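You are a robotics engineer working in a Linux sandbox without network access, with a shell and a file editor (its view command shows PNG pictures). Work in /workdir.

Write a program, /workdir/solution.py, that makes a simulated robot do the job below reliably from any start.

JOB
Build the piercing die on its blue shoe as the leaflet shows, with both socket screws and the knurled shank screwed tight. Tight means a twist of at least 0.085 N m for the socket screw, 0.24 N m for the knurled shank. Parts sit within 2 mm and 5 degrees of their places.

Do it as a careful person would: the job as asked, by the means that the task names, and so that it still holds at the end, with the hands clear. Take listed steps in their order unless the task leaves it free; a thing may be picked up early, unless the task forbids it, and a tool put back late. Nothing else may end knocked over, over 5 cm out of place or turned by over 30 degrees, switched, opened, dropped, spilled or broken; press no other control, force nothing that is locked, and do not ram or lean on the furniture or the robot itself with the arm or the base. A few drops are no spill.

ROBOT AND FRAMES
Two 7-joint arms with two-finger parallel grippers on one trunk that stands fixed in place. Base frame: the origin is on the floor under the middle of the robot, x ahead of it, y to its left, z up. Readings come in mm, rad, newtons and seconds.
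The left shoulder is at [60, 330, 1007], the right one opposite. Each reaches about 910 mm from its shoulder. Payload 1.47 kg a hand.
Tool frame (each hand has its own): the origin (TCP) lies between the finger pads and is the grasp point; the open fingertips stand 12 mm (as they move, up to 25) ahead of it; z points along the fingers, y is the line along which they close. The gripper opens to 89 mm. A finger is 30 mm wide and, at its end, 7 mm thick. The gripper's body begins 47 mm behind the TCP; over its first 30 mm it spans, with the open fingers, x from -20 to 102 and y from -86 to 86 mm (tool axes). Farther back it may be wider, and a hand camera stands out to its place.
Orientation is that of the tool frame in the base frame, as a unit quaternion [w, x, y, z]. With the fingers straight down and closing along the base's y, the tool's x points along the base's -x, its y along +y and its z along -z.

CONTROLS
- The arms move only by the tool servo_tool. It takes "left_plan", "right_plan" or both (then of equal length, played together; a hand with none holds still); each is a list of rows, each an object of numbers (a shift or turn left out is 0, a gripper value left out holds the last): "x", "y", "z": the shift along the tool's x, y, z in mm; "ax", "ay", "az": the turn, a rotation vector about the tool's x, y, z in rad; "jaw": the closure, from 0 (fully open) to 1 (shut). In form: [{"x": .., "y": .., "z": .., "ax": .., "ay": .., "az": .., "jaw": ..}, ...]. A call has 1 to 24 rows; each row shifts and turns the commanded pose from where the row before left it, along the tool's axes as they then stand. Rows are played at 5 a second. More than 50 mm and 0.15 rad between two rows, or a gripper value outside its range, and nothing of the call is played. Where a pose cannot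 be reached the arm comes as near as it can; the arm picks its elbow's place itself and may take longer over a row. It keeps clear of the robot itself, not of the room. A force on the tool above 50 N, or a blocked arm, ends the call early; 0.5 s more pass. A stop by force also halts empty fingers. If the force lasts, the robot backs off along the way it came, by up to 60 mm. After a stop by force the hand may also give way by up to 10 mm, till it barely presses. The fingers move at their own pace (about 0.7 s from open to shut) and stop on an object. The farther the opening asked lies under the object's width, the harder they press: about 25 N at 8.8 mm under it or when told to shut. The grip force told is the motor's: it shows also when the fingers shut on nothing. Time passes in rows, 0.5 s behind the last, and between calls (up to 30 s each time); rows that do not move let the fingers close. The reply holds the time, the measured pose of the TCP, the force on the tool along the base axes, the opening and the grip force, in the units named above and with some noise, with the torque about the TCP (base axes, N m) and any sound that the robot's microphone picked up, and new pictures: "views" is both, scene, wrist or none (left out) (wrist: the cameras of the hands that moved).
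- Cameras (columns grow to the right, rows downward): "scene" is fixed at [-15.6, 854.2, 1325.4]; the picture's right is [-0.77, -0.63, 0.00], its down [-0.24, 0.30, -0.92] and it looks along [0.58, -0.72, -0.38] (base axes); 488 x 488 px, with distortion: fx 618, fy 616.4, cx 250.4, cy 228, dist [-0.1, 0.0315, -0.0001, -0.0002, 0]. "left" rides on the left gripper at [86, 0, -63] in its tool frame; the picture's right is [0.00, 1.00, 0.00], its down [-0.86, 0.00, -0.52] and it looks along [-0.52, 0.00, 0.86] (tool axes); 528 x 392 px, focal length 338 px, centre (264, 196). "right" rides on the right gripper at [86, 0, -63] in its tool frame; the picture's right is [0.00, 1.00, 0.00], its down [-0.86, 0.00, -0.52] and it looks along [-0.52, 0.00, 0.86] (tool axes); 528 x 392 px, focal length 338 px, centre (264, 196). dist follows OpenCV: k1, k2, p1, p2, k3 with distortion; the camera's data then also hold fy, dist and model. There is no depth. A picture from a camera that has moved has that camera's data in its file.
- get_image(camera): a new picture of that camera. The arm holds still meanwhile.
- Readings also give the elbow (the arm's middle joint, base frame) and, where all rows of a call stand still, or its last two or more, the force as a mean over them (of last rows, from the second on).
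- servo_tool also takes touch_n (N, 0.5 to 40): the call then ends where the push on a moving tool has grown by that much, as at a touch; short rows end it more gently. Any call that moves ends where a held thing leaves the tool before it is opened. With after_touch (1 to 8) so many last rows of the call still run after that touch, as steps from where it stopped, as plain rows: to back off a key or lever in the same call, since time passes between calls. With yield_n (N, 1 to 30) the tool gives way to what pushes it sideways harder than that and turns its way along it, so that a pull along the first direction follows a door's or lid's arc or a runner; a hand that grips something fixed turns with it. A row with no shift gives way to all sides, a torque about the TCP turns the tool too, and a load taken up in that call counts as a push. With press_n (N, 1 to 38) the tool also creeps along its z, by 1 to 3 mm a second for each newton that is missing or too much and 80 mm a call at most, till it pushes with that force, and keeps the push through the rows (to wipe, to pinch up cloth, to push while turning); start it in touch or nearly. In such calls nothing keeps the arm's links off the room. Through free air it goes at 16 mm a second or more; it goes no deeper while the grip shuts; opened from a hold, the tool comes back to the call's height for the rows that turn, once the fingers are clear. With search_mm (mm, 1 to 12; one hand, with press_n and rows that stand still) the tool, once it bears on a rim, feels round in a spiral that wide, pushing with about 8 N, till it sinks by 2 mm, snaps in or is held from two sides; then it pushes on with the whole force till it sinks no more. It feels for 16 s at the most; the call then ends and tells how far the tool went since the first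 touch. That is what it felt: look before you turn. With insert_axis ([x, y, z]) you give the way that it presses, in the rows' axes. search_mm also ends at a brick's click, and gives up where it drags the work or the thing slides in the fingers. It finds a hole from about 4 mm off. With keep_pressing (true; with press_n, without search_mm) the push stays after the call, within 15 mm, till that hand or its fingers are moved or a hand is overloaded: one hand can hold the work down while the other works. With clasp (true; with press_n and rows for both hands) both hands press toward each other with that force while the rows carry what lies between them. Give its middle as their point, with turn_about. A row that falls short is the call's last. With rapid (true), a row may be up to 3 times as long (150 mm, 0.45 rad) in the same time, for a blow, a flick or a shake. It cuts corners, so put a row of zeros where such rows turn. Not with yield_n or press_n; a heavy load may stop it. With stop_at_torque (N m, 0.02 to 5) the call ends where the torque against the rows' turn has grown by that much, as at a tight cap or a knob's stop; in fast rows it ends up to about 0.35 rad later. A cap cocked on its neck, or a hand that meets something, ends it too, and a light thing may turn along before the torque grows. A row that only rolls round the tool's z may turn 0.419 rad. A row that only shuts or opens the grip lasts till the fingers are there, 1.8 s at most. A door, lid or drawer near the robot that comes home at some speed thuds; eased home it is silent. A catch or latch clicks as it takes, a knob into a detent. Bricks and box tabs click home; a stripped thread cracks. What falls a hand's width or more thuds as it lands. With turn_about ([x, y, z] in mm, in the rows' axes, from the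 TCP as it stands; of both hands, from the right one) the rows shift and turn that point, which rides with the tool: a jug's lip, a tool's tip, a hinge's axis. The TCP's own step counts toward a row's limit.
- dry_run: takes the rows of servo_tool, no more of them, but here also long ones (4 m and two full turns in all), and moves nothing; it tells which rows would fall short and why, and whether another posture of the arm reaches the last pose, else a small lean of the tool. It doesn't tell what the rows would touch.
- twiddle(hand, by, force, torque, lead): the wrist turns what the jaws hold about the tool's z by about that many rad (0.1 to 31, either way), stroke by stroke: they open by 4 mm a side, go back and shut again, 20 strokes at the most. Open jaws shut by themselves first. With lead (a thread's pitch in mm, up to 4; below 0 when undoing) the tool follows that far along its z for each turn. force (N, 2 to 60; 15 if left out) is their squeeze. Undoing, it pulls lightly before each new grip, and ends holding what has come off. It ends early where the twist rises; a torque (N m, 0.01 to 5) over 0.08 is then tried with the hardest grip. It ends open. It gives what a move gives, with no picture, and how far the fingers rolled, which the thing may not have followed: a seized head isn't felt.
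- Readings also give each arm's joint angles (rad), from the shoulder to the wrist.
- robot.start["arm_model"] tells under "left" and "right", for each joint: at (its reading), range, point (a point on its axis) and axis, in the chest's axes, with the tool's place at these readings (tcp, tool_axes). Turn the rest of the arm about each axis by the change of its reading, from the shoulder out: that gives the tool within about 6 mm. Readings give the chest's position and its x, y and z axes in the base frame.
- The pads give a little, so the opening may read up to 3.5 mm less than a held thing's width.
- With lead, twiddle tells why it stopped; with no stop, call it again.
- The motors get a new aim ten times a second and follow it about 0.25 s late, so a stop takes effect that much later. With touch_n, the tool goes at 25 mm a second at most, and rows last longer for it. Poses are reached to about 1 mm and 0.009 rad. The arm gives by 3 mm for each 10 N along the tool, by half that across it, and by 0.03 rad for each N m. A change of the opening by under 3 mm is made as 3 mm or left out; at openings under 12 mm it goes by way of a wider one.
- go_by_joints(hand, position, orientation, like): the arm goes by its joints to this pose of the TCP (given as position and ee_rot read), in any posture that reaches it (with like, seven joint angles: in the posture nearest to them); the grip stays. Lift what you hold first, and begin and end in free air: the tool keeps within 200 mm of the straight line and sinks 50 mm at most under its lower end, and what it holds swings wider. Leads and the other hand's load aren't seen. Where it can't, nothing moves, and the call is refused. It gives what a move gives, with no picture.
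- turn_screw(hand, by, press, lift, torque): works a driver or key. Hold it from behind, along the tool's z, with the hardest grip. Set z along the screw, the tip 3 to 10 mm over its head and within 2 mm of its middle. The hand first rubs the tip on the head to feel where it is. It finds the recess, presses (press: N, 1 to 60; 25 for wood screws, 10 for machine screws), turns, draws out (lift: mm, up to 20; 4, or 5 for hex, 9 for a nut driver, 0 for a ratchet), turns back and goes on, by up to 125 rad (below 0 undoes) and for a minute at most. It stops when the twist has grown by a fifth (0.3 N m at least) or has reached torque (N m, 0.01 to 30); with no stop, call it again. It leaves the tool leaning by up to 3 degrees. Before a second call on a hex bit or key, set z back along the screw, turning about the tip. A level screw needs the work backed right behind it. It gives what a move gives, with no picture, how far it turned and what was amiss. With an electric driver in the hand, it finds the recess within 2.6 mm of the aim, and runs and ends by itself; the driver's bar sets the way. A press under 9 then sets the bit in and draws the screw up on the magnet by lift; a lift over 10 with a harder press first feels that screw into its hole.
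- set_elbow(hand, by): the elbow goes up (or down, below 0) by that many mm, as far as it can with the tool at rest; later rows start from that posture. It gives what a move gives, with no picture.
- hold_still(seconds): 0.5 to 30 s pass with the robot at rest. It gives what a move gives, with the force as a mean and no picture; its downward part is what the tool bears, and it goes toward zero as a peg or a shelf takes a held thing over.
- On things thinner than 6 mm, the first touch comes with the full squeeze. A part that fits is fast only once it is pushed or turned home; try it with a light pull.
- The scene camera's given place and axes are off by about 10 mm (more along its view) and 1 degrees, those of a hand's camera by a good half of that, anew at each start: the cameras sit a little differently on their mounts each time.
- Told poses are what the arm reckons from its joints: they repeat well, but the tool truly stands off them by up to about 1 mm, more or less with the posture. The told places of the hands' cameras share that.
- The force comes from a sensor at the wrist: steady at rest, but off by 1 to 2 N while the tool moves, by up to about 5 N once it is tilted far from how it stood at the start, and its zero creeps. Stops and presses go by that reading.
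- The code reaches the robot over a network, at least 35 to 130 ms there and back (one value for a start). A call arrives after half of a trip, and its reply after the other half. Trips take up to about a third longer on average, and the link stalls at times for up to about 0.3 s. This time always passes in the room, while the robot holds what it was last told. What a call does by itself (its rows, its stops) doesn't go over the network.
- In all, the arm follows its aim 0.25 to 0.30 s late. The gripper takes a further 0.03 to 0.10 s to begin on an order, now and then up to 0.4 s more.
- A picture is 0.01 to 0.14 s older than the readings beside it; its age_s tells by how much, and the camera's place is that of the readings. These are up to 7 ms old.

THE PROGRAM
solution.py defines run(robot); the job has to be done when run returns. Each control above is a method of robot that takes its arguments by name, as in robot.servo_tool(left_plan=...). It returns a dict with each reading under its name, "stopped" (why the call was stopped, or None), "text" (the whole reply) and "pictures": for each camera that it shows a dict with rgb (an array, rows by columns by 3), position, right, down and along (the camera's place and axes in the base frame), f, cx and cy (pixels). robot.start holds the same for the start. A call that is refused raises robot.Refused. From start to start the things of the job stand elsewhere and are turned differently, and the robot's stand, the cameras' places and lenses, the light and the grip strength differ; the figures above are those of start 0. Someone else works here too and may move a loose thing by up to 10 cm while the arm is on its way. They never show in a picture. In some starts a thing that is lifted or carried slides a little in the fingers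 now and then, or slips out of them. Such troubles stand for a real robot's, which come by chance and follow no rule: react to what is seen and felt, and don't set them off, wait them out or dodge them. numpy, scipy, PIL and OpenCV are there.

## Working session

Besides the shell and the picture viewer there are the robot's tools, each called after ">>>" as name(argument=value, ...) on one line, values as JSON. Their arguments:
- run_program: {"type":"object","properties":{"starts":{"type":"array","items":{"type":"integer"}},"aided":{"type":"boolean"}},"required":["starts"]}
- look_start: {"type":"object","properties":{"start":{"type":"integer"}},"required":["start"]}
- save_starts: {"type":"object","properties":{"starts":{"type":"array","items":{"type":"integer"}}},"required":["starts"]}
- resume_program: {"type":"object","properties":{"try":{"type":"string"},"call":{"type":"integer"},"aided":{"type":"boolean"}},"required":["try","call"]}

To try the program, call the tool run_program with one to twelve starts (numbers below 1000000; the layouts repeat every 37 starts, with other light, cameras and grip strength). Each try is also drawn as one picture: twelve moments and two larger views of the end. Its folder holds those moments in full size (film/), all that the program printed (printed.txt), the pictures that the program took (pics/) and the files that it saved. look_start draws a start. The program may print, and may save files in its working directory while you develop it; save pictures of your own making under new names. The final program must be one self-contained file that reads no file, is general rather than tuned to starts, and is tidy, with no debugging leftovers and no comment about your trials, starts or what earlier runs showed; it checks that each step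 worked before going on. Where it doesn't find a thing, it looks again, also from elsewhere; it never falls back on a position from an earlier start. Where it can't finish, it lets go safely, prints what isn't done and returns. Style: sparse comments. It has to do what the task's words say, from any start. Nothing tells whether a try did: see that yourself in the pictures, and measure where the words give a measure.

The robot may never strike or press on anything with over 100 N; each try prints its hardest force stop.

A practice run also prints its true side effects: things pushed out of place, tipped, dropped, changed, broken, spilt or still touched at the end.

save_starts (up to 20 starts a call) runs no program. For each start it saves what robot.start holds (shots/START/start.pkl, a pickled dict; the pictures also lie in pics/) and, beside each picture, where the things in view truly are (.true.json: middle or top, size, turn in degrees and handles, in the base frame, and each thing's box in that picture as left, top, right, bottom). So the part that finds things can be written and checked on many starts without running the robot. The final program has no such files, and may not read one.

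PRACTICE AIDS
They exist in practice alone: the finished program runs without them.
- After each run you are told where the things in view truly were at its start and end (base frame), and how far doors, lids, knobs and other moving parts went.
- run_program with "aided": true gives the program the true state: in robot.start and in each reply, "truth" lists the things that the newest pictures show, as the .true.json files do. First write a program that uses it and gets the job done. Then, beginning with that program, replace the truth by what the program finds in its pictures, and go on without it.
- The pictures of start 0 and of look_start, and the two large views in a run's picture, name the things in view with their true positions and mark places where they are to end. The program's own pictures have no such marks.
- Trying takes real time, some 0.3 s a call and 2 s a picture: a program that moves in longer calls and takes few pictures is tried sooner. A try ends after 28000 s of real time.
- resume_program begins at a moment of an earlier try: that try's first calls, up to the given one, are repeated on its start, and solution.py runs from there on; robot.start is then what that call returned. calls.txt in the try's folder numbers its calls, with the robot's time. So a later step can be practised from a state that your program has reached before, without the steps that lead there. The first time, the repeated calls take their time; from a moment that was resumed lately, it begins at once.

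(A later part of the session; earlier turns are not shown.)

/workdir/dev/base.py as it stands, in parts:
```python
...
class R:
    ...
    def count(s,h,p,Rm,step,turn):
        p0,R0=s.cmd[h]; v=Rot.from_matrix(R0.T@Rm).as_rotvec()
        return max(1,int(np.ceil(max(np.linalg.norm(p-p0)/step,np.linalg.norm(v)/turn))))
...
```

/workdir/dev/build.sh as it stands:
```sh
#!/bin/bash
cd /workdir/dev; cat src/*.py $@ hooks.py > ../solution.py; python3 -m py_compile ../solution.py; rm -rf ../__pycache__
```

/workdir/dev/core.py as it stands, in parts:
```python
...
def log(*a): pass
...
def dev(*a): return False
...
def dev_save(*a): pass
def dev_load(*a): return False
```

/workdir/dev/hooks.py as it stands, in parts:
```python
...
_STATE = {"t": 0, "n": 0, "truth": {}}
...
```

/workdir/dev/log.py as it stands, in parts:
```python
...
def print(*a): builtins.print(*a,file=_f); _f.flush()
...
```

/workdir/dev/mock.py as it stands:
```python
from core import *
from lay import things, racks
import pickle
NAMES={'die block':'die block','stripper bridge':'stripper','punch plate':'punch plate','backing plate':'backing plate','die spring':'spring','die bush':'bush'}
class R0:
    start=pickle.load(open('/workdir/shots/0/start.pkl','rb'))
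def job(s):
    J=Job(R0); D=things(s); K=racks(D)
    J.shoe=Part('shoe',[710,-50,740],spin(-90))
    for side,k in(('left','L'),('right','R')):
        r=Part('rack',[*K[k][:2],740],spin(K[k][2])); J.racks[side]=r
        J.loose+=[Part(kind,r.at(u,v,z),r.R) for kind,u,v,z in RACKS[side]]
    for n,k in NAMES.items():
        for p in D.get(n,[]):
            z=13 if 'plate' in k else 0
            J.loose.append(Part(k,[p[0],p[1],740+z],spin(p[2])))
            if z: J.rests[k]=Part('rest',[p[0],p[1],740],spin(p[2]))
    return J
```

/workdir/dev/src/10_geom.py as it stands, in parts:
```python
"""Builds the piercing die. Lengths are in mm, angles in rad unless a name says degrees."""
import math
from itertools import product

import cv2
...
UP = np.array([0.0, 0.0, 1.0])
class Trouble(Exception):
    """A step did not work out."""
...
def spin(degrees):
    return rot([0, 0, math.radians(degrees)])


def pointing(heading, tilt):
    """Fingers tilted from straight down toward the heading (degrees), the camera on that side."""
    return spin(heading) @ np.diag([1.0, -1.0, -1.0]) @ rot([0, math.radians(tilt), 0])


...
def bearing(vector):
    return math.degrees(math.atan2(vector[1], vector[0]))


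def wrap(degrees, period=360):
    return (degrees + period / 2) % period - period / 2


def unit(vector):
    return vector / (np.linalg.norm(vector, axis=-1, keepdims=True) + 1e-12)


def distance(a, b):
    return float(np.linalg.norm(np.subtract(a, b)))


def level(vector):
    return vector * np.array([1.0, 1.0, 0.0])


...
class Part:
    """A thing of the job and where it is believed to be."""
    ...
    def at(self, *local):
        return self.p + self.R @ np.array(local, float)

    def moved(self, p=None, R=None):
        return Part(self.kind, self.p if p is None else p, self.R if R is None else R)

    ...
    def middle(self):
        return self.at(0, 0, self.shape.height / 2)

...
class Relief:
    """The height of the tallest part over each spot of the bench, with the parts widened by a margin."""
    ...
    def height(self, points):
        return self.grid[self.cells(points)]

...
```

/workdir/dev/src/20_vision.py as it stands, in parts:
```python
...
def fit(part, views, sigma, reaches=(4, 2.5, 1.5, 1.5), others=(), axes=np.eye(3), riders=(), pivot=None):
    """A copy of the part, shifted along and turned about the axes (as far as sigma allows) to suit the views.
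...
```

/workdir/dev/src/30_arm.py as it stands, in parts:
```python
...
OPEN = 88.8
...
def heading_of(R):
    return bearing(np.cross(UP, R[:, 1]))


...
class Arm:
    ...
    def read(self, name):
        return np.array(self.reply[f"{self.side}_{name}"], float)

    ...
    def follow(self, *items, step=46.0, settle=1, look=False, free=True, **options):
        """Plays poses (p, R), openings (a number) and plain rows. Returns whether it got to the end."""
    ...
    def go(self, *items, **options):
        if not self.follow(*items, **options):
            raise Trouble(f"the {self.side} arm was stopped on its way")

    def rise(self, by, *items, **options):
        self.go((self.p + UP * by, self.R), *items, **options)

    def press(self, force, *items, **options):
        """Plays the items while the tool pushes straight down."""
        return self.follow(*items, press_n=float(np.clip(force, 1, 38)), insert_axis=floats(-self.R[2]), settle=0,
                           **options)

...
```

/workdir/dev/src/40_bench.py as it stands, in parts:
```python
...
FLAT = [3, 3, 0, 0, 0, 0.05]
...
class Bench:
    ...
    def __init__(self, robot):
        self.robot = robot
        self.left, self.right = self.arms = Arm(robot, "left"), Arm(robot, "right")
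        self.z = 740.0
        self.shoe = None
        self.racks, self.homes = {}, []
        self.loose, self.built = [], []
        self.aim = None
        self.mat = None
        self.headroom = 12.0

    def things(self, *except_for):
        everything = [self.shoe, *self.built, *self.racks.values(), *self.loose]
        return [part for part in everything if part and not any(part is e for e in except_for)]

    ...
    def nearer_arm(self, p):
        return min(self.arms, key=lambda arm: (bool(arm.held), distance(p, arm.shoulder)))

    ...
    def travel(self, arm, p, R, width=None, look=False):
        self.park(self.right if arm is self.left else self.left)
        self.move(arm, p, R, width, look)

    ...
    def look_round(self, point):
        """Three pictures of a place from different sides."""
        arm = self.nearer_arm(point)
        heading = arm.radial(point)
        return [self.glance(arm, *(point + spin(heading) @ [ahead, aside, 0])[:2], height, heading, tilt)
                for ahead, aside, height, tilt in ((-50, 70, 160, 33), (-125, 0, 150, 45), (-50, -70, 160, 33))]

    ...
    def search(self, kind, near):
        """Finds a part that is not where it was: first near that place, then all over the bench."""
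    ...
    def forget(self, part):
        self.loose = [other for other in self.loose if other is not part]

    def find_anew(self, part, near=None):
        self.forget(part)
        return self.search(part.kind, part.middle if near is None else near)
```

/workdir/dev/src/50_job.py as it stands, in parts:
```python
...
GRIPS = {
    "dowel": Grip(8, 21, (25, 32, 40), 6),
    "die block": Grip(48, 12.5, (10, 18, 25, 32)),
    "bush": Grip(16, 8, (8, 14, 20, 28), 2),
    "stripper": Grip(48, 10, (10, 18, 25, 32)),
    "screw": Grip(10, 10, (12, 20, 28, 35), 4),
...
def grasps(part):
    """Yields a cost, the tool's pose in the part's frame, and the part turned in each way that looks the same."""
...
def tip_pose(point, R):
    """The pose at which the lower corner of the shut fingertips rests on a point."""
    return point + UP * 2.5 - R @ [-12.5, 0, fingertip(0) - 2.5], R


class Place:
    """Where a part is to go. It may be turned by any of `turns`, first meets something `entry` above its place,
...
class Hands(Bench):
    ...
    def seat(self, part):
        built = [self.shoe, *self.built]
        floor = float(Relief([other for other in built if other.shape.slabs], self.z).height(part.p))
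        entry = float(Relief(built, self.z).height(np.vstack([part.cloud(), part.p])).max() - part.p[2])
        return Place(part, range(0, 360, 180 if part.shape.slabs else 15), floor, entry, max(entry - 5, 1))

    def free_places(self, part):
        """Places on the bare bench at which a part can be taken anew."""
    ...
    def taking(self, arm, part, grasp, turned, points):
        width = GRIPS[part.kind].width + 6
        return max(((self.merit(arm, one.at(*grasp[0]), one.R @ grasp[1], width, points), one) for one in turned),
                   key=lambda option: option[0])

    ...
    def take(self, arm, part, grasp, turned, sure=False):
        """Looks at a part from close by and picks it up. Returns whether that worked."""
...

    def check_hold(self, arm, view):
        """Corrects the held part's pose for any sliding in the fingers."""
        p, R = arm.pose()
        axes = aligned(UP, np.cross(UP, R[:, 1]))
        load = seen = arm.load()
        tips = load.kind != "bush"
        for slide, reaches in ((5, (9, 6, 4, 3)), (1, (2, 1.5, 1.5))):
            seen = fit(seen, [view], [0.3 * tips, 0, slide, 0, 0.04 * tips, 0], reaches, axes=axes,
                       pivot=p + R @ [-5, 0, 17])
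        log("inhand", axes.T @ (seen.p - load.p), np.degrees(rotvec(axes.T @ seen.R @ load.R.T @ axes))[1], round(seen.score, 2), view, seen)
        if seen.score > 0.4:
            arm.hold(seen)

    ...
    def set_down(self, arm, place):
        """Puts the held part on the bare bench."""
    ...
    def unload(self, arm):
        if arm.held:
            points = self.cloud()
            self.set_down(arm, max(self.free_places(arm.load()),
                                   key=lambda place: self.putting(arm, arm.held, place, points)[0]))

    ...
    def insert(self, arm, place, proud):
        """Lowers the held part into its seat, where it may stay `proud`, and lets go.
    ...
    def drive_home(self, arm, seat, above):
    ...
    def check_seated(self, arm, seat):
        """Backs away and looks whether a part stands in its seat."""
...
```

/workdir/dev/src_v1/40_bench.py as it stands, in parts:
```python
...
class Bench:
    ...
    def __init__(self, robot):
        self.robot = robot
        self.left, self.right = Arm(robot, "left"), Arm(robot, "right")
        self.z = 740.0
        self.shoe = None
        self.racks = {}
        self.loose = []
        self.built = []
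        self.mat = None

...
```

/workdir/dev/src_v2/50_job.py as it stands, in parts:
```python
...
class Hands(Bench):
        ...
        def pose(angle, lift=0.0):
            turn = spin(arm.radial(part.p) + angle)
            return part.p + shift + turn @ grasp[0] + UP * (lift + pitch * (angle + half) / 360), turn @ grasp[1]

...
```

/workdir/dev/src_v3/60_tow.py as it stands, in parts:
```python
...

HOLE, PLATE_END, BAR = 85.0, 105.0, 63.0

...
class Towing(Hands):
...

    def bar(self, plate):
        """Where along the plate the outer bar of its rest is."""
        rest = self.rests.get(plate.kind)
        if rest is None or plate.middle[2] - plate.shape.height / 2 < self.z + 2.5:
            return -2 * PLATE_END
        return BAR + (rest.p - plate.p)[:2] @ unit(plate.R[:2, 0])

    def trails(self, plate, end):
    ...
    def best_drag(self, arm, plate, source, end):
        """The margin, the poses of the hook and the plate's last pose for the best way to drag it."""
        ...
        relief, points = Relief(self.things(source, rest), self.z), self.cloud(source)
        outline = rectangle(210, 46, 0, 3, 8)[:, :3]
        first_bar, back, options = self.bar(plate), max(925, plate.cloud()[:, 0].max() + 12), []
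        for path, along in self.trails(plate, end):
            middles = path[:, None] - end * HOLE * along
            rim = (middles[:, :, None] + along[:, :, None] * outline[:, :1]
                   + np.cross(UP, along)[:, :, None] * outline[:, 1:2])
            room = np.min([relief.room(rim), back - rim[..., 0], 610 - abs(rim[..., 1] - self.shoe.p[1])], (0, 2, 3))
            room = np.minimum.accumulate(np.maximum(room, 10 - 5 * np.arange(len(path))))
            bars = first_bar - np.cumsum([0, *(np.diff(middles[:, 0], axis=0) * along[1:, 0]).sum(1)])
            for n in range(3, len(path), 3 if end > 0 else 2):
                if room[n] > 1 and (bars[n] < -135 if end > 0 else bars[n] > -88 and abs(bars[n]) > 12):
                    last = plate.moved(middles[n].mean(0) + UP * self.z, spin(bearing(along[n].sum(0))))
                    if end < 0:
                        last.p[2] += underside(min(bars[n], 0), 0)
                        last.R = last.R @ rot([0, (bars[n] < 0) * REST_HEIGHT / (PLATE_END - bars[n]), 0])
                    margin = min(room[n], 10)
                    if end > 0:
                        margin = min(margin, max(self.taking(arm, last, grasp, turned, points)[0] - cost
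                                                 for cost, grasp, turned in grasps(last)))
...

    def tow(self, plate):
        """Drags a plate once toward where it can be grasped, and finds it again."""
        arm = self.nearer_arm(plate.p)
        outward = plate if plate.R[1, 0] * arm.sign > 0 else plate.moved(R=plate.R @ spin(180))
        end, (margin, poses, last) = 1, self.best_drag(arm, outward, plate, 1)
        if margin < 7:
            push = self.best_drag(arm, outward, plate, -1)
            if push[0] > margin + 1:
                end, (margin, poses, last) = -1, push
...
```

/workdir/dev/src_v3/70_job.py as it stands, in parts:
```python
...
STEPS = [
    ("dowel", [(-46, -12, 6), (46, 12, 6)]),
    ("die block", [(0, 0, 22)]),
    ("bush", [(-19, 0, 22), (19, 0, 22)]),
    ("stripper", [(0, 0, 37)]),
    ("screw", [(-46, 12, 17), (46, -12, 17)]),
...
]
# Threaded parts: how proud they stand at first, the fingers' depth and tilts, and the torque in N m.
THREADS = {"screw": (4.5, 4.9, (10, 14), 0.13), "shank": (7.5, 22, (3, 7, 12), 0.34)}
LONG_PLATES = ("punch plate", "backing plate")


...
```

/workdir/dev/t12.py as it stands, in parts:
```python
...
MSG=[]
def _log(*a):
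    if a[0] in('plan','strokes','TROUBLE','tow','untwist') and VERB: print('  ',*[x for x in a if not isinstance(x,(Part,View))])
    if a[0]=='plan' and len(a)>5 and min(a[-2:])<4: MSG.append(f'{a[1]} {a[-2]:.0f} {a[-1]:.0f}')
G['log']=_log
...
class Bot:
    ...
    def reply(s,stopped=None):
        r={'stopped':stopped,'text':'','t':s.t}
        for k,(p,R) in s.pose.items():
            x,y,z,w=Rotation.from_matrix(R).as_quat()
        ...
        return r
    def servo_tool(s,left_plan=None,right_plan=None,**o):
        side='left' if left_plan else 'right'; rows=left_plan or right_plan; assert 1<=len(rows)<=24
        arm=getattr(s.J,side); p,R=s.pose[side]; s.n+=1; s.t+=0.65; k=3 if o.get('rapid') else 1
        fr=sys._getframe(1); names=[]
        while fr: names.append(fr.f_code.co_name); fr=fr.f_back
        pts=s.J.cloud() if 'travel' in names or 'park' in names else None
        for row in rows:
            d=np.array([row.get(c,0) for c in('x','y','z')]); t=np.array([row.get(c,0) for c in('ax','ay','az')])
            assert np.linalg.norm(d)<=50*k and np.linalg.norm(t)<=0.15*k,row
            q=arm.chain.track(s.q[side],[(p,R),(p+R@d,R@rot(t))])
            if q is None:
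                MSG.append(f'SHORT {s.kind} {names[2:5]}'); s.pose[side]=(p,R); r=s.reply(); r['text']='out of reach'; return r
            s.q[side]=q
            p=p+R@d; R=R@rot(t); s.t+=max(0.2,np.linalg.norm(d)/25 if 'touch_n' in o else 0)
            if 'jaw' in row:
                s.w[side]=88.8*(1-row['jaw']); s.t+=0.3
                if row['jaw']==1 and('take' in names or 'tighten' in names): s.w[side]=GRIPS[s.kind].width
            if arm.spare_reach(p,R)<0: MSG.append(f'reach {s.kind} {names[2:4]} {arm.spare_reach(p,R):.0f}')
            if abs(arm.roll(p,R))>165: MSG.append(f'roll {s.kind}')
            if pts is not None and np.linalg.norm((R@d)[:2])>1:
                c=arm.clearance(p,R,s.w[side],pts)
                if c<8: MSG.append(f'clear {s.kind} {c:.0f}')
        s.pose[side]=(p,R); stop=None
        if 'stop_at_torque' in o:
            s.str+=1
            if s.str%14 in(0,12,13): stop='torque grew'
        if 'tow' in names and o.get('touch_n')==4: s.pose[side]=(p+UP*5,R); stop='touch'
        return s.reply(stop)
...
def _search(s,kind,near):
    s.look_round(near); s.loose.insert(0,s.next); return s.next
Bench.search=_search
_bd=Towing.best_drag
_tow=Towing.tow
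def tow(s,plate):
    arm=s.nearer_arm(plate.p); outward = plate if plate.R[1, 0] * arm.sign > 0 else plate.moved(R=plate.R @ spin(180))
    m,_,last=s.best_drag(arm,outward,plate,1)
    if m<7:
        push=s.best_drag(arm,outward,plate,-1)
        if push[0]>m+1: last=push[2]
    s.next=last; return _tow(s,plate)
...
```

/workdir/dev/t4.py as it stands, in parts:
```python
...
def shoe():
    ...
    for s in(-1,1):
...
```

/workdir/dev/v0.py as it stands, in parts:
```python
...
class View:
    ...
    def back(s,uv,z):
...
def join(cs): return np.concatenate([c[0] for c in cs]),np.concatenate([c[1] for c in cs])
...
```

```bash
cd /workdir/dev; python3 - <<'EOF'
def sub(path, old, new):
    s = open(path).read()
    assert s.count(old) == 1, (path, old[:60], s.count(old))
    open(path, "w").write(s.replace(old, new))
T = "src/60_tow.py"
sub(T, '''    def bar(self, plate):
        """Where along the plate the outer bar of its rest is."""
        rest = self.rests.get(plate.kind)
        if rest is None or plate.middle[2] - plate.shape.height / 2 < self.z + 2.5:
            return -2 * PLATE_END
        return BAR + (rest.p - plate.p)[:2] @ unit(plate.R[:2, 0])
''', '''    def nearest_rest(self, p):
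        return min((part for part in self.loose if part.kind == "rest"), key=lambda rest: distance(rest.p, p),
                   default=None)

    def rest_under(self, plate):
        rest = self.nearest_rest(plate.p)
        raised = plate.middle[2] - plate.shape.height / 2 > self.z + 2.5
        return rest if rest and raised and (abs((rest.p - plate.p) @ plate.R)[:2] < [175, 45]).all() else None

    def bar(self, plate):
        """Where along the plate the outer bar of its rest is."""
        rest = self.rest_under(plate)
        return BAR + (rest.p - plate.p)[:2] @ unit(plate.R[:2, 0]) if rest else -2 * PLATE_END
''')
sub(T, '''        rest = self.rests.get(plate.kind)
        relief, points''', '''        rest = self.rest_under(plate)
        relief, points''')
sub(T, '''            room = np.minimum.accumulate(np.maximum(room, 10 - 5 * np.arange(len(path))))
''', '''            # Where the plate starts in a tight spot, it only must not get into a tighter one.
            tight = np.logical_and.accumulate((room < 6) & (room > room[0] - 3))
            room = np.minimum.accumulate(np.maximum(room, np.maximum(10 - 5 * np.arange(len(path)), 4 * tight)))
''')
sub(T, '''                if room[n] > 1 and (bars[n] < -135''', '''                if room[n] > 1 and not tight[n] and (bars[n] < -135''')
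s = open(T).read()
i = s.index("    def tow(self, plate):")
s = s[:i] + '''    def pull(self, arm, poses, on_rest, zero):
        """Draws the hooked plate along. A hard push at first tips it over the bar, so that the rest stays behind."""
        poses = [(np.array([*p[:2], arm.p[2]]), R) for p, R in poses]
        for force, step, part in ((20 if on_rest else 5, 4, poses[1:8]), (5, 10.5, poses[8:])):
            for first in range(0, len(part), 16):
                stretch = [(np.array([*p[:2], arm.p[2]]), R) for p, R in part[first:first + 16]]
                done = arm.press(force + zero, *[{}] * (3 * (step == 4)), *stretch, step=step)
                log("pulled", done, arm.pose()[0] - stretch[-1][0], arm.read("ft_force"))
                if not done:
                    return

    def tow(self, plate):
        """Drags a plate once toward where it can be grasped. Returns where to look for it, or None if it can't."""
        arm, rest = self.nearer_arm(plate.p), self.rest_under(plate)
        outward = plate if plate.R[1, 0] * arm.sign > 0 else plate.moved(R=plate.R @ spin(180))
        end, (margin, poses, last) = 1, self.best_drag(arm, outward, plate, 1)
        if margin < 7 and rest:
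            push = self.best_drag(arm, outward, plate, -1)
            if push[0] > margin + 1:
                end, (margin, poses, last) = -1, push
        if margin < 0:
            return None
        log("tow", plate.kind, end, round(margin, 1), len(poses), round(heading_of(poses[0][1])), last.p, round(last.yaw))
        p, R = poses[0]
        self.travel(arm, p + UP * 55, R, OPEN, look=True)
        view, seen = arm.view(), outward
        for reaches in ((9, 6, 4), (3, 2, 1.5, 1.5)):
            seen = fit(seen, [view], FLAT, reaches, self.things(plate))
        shift = seen.at(HOLE * end, 0, 0) - outward.at(HOLE * end, 0, 0)
        log("hole", shift, round(seen.score, 2), view, seen)
        if seen.score < 0.5:
            return plate.middle
        arm.go(0, {}, {}, (p + shift + UP * 13, R), step=20, settle=2)
        zero = arm.read("ft_force")[2]
        arm.follow((p + shift - UP * 5, R), step=3, touch_n=4, free=False)
        log("hooked", arm.pose()[0] - p - shift, arm.read("ft_force"), zero)
        near = plate.middle
        if arm.pose()[0][2] < p[2] + 3.5:
            shift = arm.pose()[0] - p
            poses = [(q + shift, R) for q, _ in poses]
            self.astray += [home for home in self.homes if rest and self.nearest_rest(home.p) is rest]
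            if end > 0:
                self.pull(arm, poses, bool(rest), zero)
            else:
                arm.follow(*poses[1:], touch_n=20, free=False)
            near = last.middle + level(arm.p - poses[-1][0])
        arm.rise(35, step=8)
        return near

    def bring_within_reach(self, kind):
        plate = self.locate(kind)
        for _ in range(6):
            points, rest = self.cloud(plate), self.rest_under(plate)
            if max(self.taking(arm, plate, grasp, turned, points)[0] - cost / 3
                   for arm in self.arms for cost, grasp, turned in grasps(plate)) > 1.5:
                return plate
            near = self.tow(plate)
            plate = self.find_anew(plate, self.shove(plate) if near is None else near)
            if rest and plate.p[2] > self.z + 2.5:
                # The rest still bears the plate, so it cannot be far from the plate's middle.
                leeway = 60 if plate.lean < 2 else 165
                along = (rest.p - plate.p) @ plate.R[:, 0]
                rest.p = rest.p + level(plate.R[:, 0]) * (np.clip(along, -leeway, leeway) - along)
        raise Trouble(f"the {kind} cannot be brought within reach")

    def put_back(self, home):
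        """Looks whether a rest came along with its plate, and if so carries it back."""
        for _ in range(3):
            rest = self.nearest_rest(home.p)
            try:
                rest = self.find_anew(rest)
            except Trouble:
                self.loose.append(rest)
                raise
            log("rest", rest.p - home.p, round(wrap(rest.yaw - home.yaw, 180)))
            if distance(rest.p, home.p) < 40 and abs(wrap(rest.yaw - home.yaw, 180)) < 22:
                return
            places = [Place(home.moved(home.p + [dx, dy, 0], home.R @ spin(turn)), (0, 180), self.z, 0, 4)
                      for dx, dy, turn in product((0, -20), (0, -15, 15), (0, -10, 10))]
            plan = self.plan(rest, places[:1]) or self.plan(rest, places)
            if plan and self.take(*plan[:1], rest, *plan[1:3], sure=True):
                self.set_down(plan[0], plan[3])
                self.loose.append(plan[0].dropped)
                plan[0].dropped = None
        raise Trouble("a plate's rest is out of place")

    def tidy_rests(self):
        for home in dict.fromkeys(self.astray):
            rest = self.nearest_rest(home.p)
            if all(self.rest_under(part) is not rest for part in self.loose if part.kind in LONG_PLATES):
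                try:
                    self.put_back(home)
                    self.astray = [other for other in self.astray if other is not home]
                except Trouble as trouble:
                    log("TROUBLE", trouble)
'''
s = s.replace("HOLE, PLATE_END, BAR =", 'LONG_PLATES = ("punch plate", "backing plate")\nHOLE, PLATE_END, BAR =')
open(T, "w").write(s)
sub("src/40_bench.py", "        self.racks, self.homes = {}, []\n", "        self.racks = {}\n        self.homes, self.astray = [], []\n")
sub("src/40_bench.py", '''    def find_anew(self, part, near=None):
        self.forget(part)
        return self.search(part.kind, part.middle if near is None else near)
''', '''    def find_anew(self, part, near=None):
        self.forget(part)
        return self.search(part.kind, part.middle if near is None else near)

    def locate(self, kind):
        """A loose part of that kind."""
        for arm in self.arms:
            if arm.dropped:
                part, arm.dropped = arm.dropped, None
                self.search(part.kind, part.middle)
        return next((part for part in self.loose if part.kind == kind), None) or self.search(kind, self.shoe.top)
''')
sub("src/50_job.py", '''    def check_hold(self, arm, view):''', '''    def drags(self, part):
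        """Shifts that take a part past its neighbours to freer bench, the best first."""
        relief, cloud = Relief(self.things(part), self.z), part.cloud()
        rolls = part.lean > 30 and not part.shape.slabs
        headings = bearing(part.axis) + np.array([0, 180]) if rolls else part.yaw + np.arange(0, 360, 22.5)
        options = []
        for heading in headings:
            shifts = np.arange(0, 170, 10)[:, None] * spin(heading)[:, 0]
            clouds = cloud + shifts[:, None]
            room = relief.room(clouds).min(1)
            bumps = ((relief.height(clouds) > cloud[:, 2].min() + 3) & (relief.room(clouds) < -2)).sum(1)
            for n in range(2, len(shifts)):
                x, y = (part.middle + shifts[n])[:2]
                if bumps[n] > bumps[:n].min() + 1 or not 495 < clouds[n, :, 0].min():
                    break
                far = min(math.hypot(x - arm.shoulder[0], y - arm.shoulder[1]) for arm in self.arms)
                options.append((min(room[n], 45) - max(far - 680, 0) / 2 - n, shifts[n]))
        return [shift for _, shift in sorted(options, key=lambda option: -option[0])]

    def shove(self, part):
        """Draws a part out of an awkward spot with the fingertips pressed on it. Returns where to look for it."""
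        points, shape = self.cloud(part), part.shape
        rolls = part.lean > 30 and not shape.slabs
        if rolls:
            radius, z0, z1 = max(shape.tubes, key=lambda tube: tube[2] - tube[1])
            spots = [part.at(0, 0, z0 + k * (z1 - z0)) + UP * radius / math.sin(math.radians(part.lean))
                     for k in (0.5, 0.25, 0.75)]
        else:
            spots = [part.at(k * shape.radius, 0, shape.height) for k in (0, -0.55, 0.55)[:3 if shape.slabs else 1]]
        headings = [bearing(part.axis) + a for a in (0, 180, -25, 25, 155, 205)] if rolls else range(-90, 91, 30)
        for shift, spot in product(self.drags(part)[:30:3], spots):
            options = [(min(self.merit(arm, p + k * shift, R, 0, points) for k in (0, 0.5, 1)), arm, p, R)
                       for arm in self.arms for heading in headings for tilt in (14, 28, 45)
                       for p, R in [tip_pose(spot, pointing(heading, tilt))]]
            merit, arm, p, R = max(options, key=lambda option: option[0])
            if merit > 0:
                log("shove", part.kind, arm.side, shift, round(merit, 1), round(heading_of(R)))
                self.travel(arm, p + UP * 14, R, 0)
                zero = arm.read("ft_force")[2]
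                if not arm.follow((p - UP * 6, R), step=4, touch_n=5, free=False):
                    arm.press(zero + (14 if shape.slabs else 7), {}, {}, {}, (arm.p + shift, R), step=8)
                log("shoved", arm.pose()[0] - p, arm.read("ft_force"))
                arm.rise(25, step=6)
                return part.middle + level(arm.p - p)
        raise Trouble(f"there is no room to take the {part.kind}")

    def check_hold(self, arm, view):''')

K = "src/70_job.py"
s = open(K).read()
i = s.index("# Threaded parts")
s = s[:i] + '''# How proud a threaded part stands at first and how many turns it takes; the fingers' depth and tilts;
# the torque to aim for and the least that will do, in N m.
Thread = namedtuple("Thread", "proud turns depth tilts torque least")
THREADS = {"screw": Thread(4.5, 4.1, 4.9, (10, 14), 0.125, 0.095),
           "shank": Thread(7.5, 4.1, 22, (3, 7, 12), 0.32, 0.26)}


class Job(Towing):
    def fetch(self, place):
        """Gets a part for the place into a hand; one that lies awkwardly is first moved elsewhere.

        Returns that arm, or None if the part has fallen into its place.
        """
        kind, misses = place.part.kind, 0
        for _ in range(10):
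            part = self.locate(kind)
            if distance(part.p, place.part.p) < 3 and part.lean < 3:
                self.forget(part)
                return None
            if kind in LONG_PLATES:
                part = self.bring_within_reach(kind)
            plan = misses < 3 and (self.plan(part, [place]) or self.plan(part, list(self.free_places(part))))
            if not plan:
                self.find_anew(part, self.shove(part))
                misses = 0
                continue
            arm, grasp, turned, goal = plan
            if not self.take(arm, part, grasp, turned, sure=misses > 0):
                misses = misses + 1 if distance(self.find_anew(part).middle, part.middle) < 4 else 0
            elif goal is place:
                return arm
            else:
                self.set_down(arm, goal)
        raise Trouble(f"the {kind} could not be taken")

    def install(self, seat):
        self.aim = seat
        proud = THREADS[seat.kind].proud if seat.kind in THREADS else 0.0
        place = self.seat(seat)
        for arm in self.arms:
            self.unload(arm)
        arm = self.fetch(place)
        if arm:
            left = self.insert(arm, place, proud)
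            if left > 2.5 and not proud and seat.kind != "spring":
                self.drive_home(arm, seat, left)
            self.check_seated(arm, seat)
        self.built.append(seat)

    def persist(self, action, *arguments, attempts=5):
        for left in reversed(range(attempts)):
            try:
                return action(*arguments)
            except Trouble as trouble:
                log("TROUBLE", trouble)
                if not left:
                    raise

    def build(self):
        if not dev_load(self):
            self.persist(self.survey, attempts=2)
            if dev(self): return
            # The backing plate's way out is barred once the die stands tall.
            self.persist(self.bring_within_reach, "backing plate", attempts=2)
            self.tidy_rests()
        for kind, seats in STEPS:
            if sum(p.kind == kind for p in self.built) == len(seats): continue
            for local in seats[sum(p.kind == kind for p in self.built):]:
                dev_save(self)
                self.persist(self.install, Part(kind, self.shoe.at(*local), self.shoe.R))
            # Drawing one screw down eases the other, so each is gone over again.
            for part in self.built[-len(seats):] * len(seats) if kind in THREADS else ():
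                self.persist(self.tighten, part, THREADS[kind], attempts=3)
            if kind in LONG_PLATES:
                self.tidy_rests()
            self.steps_done += 1

    def withdraw(self):
        for action, arm in product((self.unload, self.park), self.arms):
            try:
                action(arm)
            except (Trouble, self.robot.Refused) as trouble:
                print(f"The {arm.side} hand is not clear: {trouble}.")


def run(robot):
    job = Job(robot)
    try:
        job.build()
    except (Trouble, robot.Refused) as trouble:
        print(f"Stopped: {trouble}. Not done:", ", ".join(kind for kind, _ in STEPS[job.steps_done:]) + ".")
    job.withdraw()
    if job.astray:
        print("Not done: a plate's rest may be out of its place.")
'''
open(K, "w").write(s)
sub("src/40_bench.py", "        self.headroom = 12.0\n", "        self.headroom = 12.0\n        self.steps_done = 0\n")
sub("src/10_geom.py", "import math\nfrom itertools", "import math\nfrom collections import namedtuple\nfrom itertools")
sub("mock.py", "if z: J.rests[k]=Part('rest',[p[0],p[1],740],spin(p[2]))", "if z: J.homes.append(Part('rest',[p[0],p[1],740],spin(p[2]+90))); J.loose.append(J.homes[-1].moved())")
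EOF
cat core.py | head -30
```

```text
import glob,pickle,sys,os
_d=os.path.dirname(os.path.abspath(__file__))
for _f in sorted(glob.glob(_d+'/src/*.py')): exec(compile(open(_f).read(),_f,'exec'))
from mont import mont
np.set_printoptions(precision=2,suppress=True,linewidth=170)
def draw(view,parts,scale=3,box=None,gamma=0.7,others=()):
    im=cv2.resize((255*(view.rgb/255)**gamma).astype('u1'),None,fx=scale,fy=scale,interpolation=cv2.INTER_CUBIC)
    for part in parts:
        e=visible_edges(part,view,[o for o in others if o is not part])
        for q in view.project(e[:,:3]@part.R.T+part.p):
            cv2.circle(im,tuple(np.round(((q+0.5)*scale-0.5)*4).astype(int)),4,(255,0,0),-1,cv2.LINE_AA,2)
    if box is not None:
        c=np.clip(view.project(box[0]),[box[1],box[2]],[528-box[1],392-box[2]]).astype(int)
        im=im[(c[1]-box[2])*scale:(c[1]+box[2])*scale,(c[0]-box[1])*scale:(c[0]+box[1])*scale]
    return im
def log(*a): pass
def recs(run):
    out=[]
    for r in pickle.load(open(f'/workdir/runs/{run}/rec.pkl','rb')):
        v=View.__new__(View); v.__dict__.update({k:r[k] for k in('rgb','focal','centre','tool_R','tcp','width','mount')})
        v.image=cv2.GaussianBlur(16*np.sqrt(v.rgb.astype(np.float32)+6),(0,0),0.6)
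        out.append((r['tag'],v,[Part(*p) for p in r['parts']]))
    return out
def truth(*a): return ''
def dev_mode(*a): return False
def dev(*a): return False
def dev_torque(*a): pass
def dev_save(*a): pass
def dev_load(*a): return False
```

```bash
cd /workdir/dev; python3 - <<'EOF'
s=open('t12.py').read()
s=s.replace("""        pts=s.J.cloud()""","""        if 'stop_at_torque' in o and sys._getframe(2).f_locals['part'].turns>4: s.t+=1; return s.reply('torque grew')
        pts=s.J.cloud()""")
s=s.replace("""        if 'stop_at_torque' in o:
            s.str+=1
            if s.str%14 in(0,12,13): stop='torque grew'
""","")
s=s.replace("if 'tow' in names and o.get('touch_n')==4: s.pose[side]=(p+UP*5,R); stop='touch'","if ('tow' in names and o.get('touch_n')==4) or 'press_home' in names and 'touch_n' in o: s.pose[side]=(p+UP*5,R); stop='touch'")
s=s.replace("s.w[side]=GRIPS[s.kind].width","s.w[side]=GRIPS['rest' if 'put_back' in names else s.kind].width")
s=s.replace("""    s.look_round(near); s.loose.insert(0,s.next); return s.next""","""    s.look_round(near)
    if kind=='rest':
        h=min(s.homes,key=lambda h:distance(h.p,near)); first=not hasattr(h,'seen') and MOVE; h.seen=1
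        s.next=h.moved(h.p+np.sign(h.p[1]+50)*abs(h.R[1,1])/h.R[1,1]*h.R[:,1]*(MOVE if first else 0))
    s.loose.insert(0,s.next); return s.next
MOVE=int(sys.argv[2]) if len(sys.argv)>2 else 0""")
s=s.replace("if m<7:","if m<7 and s.rest_under(plate):").replace("if push[0]>m+1: last=push[2]","if push[0]>m+1: last=push[2]; MSG.append('PUSH '+plate.kind)")
s=s.replace("if a[0]=='plan' and len(a)>5","if a[0]=='TROUBLE': MSG.append(str(a[1]))\n    if a[0]=='plan' and len(a)>5")
open('t12.py','w').write(s)
EOF
nproc; for r in "range(0,37,4)" "range(1,37,4)" "range(2,37,4)" "range(3,37,4)"; do OMP_NUM_THREADS=1 python3 t12.py "$r" 70 > /tmp/m_${r:6:1}.txt 2>&1 & done; wait; cat /tmp/m_?.txt | sort -n | cut -c1-220
```

```text
2
0 t=380 n=175 sw=1 cpu 22 ['PUSH backing plate', 'rest 0 11', 'the screw is not between the fingers', 'FAIL the screw is not between the fingers']
1 t=359 n=165 sw=0 cpu 10 ['the screw is not between the fingers', 'FAIL the screw is not between the fingers']
2 t=357 n=165 sw=0 cpu 9 ['rest 0 11', 'the screw is not between the fingers', 'FAIL the screw is not between the fingers']
3 t=349 n=163 sw=0 cpu 11 ['the screw is not between the fingers', 'FAIL the screw is not between the fingers']
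4 t=373 n=173 sw=1 cpu 26 ['PUSH backing plate', 'die block 4 10', 'the screw is not between the fingers', 'FAIL the screw is not between the fingers']
5 t=380 n=174 sw=1 cpu 106 ['PUSH backing plate', 'the screw is not between the fingers', 'FAIL the screw is not between the fingers']
6 t=378 n=175 sw=2 cpu 84 ['PUSH backing plate', 'the screw is not between the fingers', 'FAIL the screw is not between the fingers']
7 t=352 n=163 sw=0 cpu 8 ['rest 0 0', 'the screw is not between the fingers', 'FAIL the screw is not between the fingers']
8 t=352 n=163 sw=0 cpu 9 ['rest 0 9', 'the screw is not between the fingers', 'FAIL the screw is not between the fingers']
9 t=381 n=175 sw=1 cpu 49 ['PUSH backing plate', 'the screw is not between the fingers', 'FAIL the screw is not between the fingers']
10 t=344 n=162 sw=0 cpu 8 ['rest 0 6', 'the screw is not between the fingers', 'FAIL the screw is not between the fingers']
11 t=348 n=163 sw=0 cpu 8 ['rest 0 0', 'the screw is not between the fingers', 'FAIL the screw is not between the fingers']
12 t=348 n=163 sw=0 cpu 10 ['rest 0 11', 'stripper 2 10', 'the screw is not between the fingers', 'FAIL the screw is not between the fingers']
13 t=356 n=165 sw=1 cpu 8 ['the screw is not between the fingers', 'FAIL the screw is not between the fingers']
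14 t=352 n=163 sw=0 cpu 13 ['stripper 4 10', 'the screw is not between the fingers', 'FAIL the screw is not between the fingers']
15 t=351 n=163 sw=0 cpu 10 ['rest 4 11', 'the screw is not between the fingers', 'FAIL the screw is not between the fingers']
16 t=349 n=163 sw=0 cpu 9 ['the screw is not between the fingers', 'FAIL the screw is not between the fingers']
17 t=361 n=166 sw=0 cpu 5 ['rest 3 11', 'the screw is not between the fingers', 'FAIL the screw is not between the fingers']
18 t=372 n=173 sw=1 cpu 19 ['PUSH backing plate', 'rest 0 11', 'the screw is not between the fingers', 'FAIL the screw is not between the fingers']
19 t=349 n=163 sw=0 cpu 9 ['the screw is not between the fingers', 'FAIL the screw is not between the fingers']
20 t=352 n=164 sw=0 cpu 8 ['rest 0 6', 'the screw is not between the fingers', 'FAIL the screw is not between the fingers']
21 t=382 n=176 sw=2 cpu 28 ['added', 'PUSH backing plate', 'the screw is not between the fingers', 'FAIL the screw is not between the fingers']
22 t=373 n=175 sw=2 cpu 21 ['PUSH backing plate', 'rest 0 11', 'the screw is not between the fingers', 'FAIL the screw is not between the fingers']
23 t=347 n=163 sw=0 cpu 10 ['the screw is not between the fingers', 'FAIL the screw is not between the fingers']
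24 t=347 n=162 sw=0 cpu 7 ['rest 2 9', 'the screw is not between the fingers', 'FAIL the screw is not between the fingers']
25 t=374 n=173 sw=1 cpu 11 ['PUSH backing plate', 'the screw is not between the fingers', 'FAIL the screw is not between the fingers']
26 t=380 n=175 sw=1 cpu 11 ['PUSH backing plate', 'the screw is not between the fingers', 'FAIL the screw is not between the fingers']
27 t=359 n=166 sw=0 cpu 9 ['the screw is not between the fingers', 'FAIL the screw is not between the fingers']
28 t=371 n=173 sw=1 cpu 18 ['PUSH backing plate', 'the screw is not between the fingers', 'FAIL the screw is not between the fingers']
29 t=370 n=173 sw=1 cpu 18 ['PUSH backing plate', 'rest 0 6', 'the screw is not between the fingers', 'FAIL the screw is not between the fingers']
30 t=349 n=163 sw=0 cpu 5 ['the screw is not between the fingers', 'FAIL the screw is not between the fingers']
31 t=350 n=164 sw=0 cpu 10 ['rest 0 11', 'the screw is not between the fingers', 'FAIL the screw is not between the fingers']
32 t=354 n=164 sw=0 cpu 7 ['rest 0 0', 'the screw is not between the fingers', 'FAIL the screw is not between the fingers']
33 t=349 n=163 sw=0 cpu 6 ['the screw is not between the fingers', 'FAIL the screw is not between the fingers']
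34 t=354 n=164 sw=0 cpu 4 ['the screw is not between the fingers', 'FAIL the screw is not between the fingers']
35 t=368 n=173 sw=2 cpu 12 ['PUSH backing plate', 'rest 0 11', 'the screw is not between the fingers', 'FAIL the screw is not between the fingers']
36 t=347 n=162 sw=0 cpu 9 ['the screw is not between the fingers', 'FAIL the screw is not between the fingers']
```

```bash
cd /workdir/dev; sed -i "s/\['part'\].turns>4: s.t+=1;/['part'].turns>4: s.t+=1; s.w[side]=GRIPS[s.kind].width;/" t12.py; for r in "range(0,37,2)" "range(1,37,2)"; do OMP_NUM_THREADS=1 python3 t12.py "$r" 70 > /tmp/m_${r:6:1}.txt 2>&1 & done; wait; cat /tmp/m_[01].txt | sort -n | sed "s/'PUSH backing plate'/P/" | cut -c1-200
```

```text
0 t=858 n=389 sw=4 cpu 12 [P, 'rest 0 11']
1 t=831 n=377 sw=3 cpu 7 []
2 t=825 n=373 sw=1 cpu 7 ['rest 0 11']
3 t=819 n=375 sw=3 cpu 8 []
4 t=848 n=383 sw=2 cpu 13 [P, 'die block 4 10']
5 t=847 n=382 sw=2 cpu 47 [P]
6 t=844 n=383 sw=3 cpu 38 [P]
7 t=820 n=373 sw=2 cpu 6 ['rest 0 0']
8 t=807 n=367 sw=0 cpu 6 ['rest 0 9']
9 t=851 n=385 sw=3 cpu 36 [P]
10 t=804 n=368 sw=1 cpu 8 ['rest 0 6']
11 t=819 n=375 sw=3 cpu 7 ['rest 0 0']
12 t=813 n=371 sw=1 cpu 8 ['rest 0 11', 'stripper 2 10']
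13 t=815 n=371 sw=2 cpu 10 []
14 t=814 n=368 sw=0 cpu 9 ['stripper 4 10']
15 t=810 n=369 sw=1 cpu 7 ['rest 4 11']
16 t=837 n=381 sw=5 cpu 8 []
17 t=829 n=376 sw=2 cpu 8 ['rest 3 11']
18 t=835 n=379 sw=1 cpu 16 [P, 'rest 0 11']
19 t=813 n=371 sw=1 cpu 8 []
20 t=816 n=371 sw=1 cpu 7 ['rest 0 6']
21 t=849 n=383 sw=3 cpu 29 ['added', P, 'rest 11 3']
22 t=840 n=385 sw=4 cpu 20 [P, 'rest 0 11']
23 t=814 n=373 sw=2 cpu 9 []
24 t=805 n=368 sw=1 cpu 7 ['rest 2 9']
25 t=830 n=377 sw=1 cpu 13 [P]
26 t=848 n=385 sw=3 cpu 11 [P]
27 t=828 n=376 sw=2 cpu 8 []
28 t=838 n=383 sw=3 cpu 13 [P]
29 t=832 n=379 sw=1 cpu 23 [P, 'rest 0 6']
30 t=830 n=377 sw=3 cpu 7 []
31 t=809 n=370 sw=1 cpu 10 ['rest 0 11']
32 t=816 n=371 sw=1 cpu 7 ['rest 0 0']
33 t=821 n=373 sw=1 cpu 16 []
34 t=827 n=377 sw=4 cpu 8 []
35 t=845 n=385 sw=5 cpu 11 [P, 'rest 0 11']
36 t=810 n=368 sw=0 cpu 8 []
```

```bash
cd /workdir/dev; cat > /tmp/q.py <<'EOF'
import sys; sys.path.insert(0,'/workdir/dev')
from mock import *
for s in range(12):
    J=job(s); plate=[p for p in J.loose if p.kind=='punch plate'][0]; arm=J.left
    o=plate if plate.R[1,0]>0 else plate.moved(R=plate.R@spin(180))
    m,poses,last=J.best_drag(arm,o,plate,1)
    print(s,plate.p,round(m,1),last.p if last else None)
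EOF
python3 /tmp/q.py
cat > modes.py <<'EOF'

MODES = {}
SEED = 0
RESUME = None
def _tr(*names):
    t = _STATE["truth"]; t = t.get("things", []) if isinstance(t, dict) else t
    return [(x["name"], x["centre"], x["yaw"], x["tilt"]) for x in t if any(n in x["name"] for n in names)]
def experiment(job):
    lay = _STATE["layout"]
    if lay in (2,):
        pull = job.pull
        job.pull = lambda arm, poses, on_rest, zero: arm.follow(*[(np.array([*p[:2], arm.p[2]]), R) for p, R in poses[1:8]], free=False) if not job.__dict__.setdefault("once", []) and not job.once.append(1) else pull(arm, poses, on_rest, zero)
    for kind in ("punch plate", "backing plate")[:1 if lay == 2 else 2]:
        try:
            job.bring_within_reach(kind)
        except Trouble as t:
            log("TROUBLE", t)
        job.tidy_rests()
        log("TRUTH", _tr("rest", "plate"))
    for kind in {0: ["die block"], 1: ["stripper"], 2: ["bush"], 3: ["punch plate"]}.get(lay, []):
        part = job.locate(kind); old = part.p.copy()
        near = job.shove(part); new = job.find_anew(part, near)
        log("SHOVE", near - part.middle, new.p - old, round(wrap(new.yaw - part.yaw, 180)))
EOF
./build.sh modes.py
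```

```text
0 [878.  71. 753.] 1.6 [812.24 299.24 740.  ]
1 [842.  78. 753.] 9.2 [776.66 349.01 740.  ]
2 [874.  59. 753.] 0.7 [791.9  367.01 740.  ]
3 [821.  77. 753.] 5.5 [779.35 305.56 740.  ]
4 [858. 114. 753.] 3.3 [808.01 326.98 740.  ]
5 [871. 104. 753.] 5.5 [798.11 323.56 740.  ]
6 [882.  83. 753.] 9.4 [816.54 287.4  740.  ]
7 [849. 113. 753.] 10 [789.87 315.15 740.  ]
8 [866.  53. 753.] 9.8 [806.87 255.15 740.  ]
9 [876.  94. 753.] 9.8 [784.31 313.15 740.  ]
10 [829. 134. 753.] 5.9 [768.14 420.75 740.  ]
11 [850.  95. 753.] 7.8 [800.32 327.27 740.  ]
```

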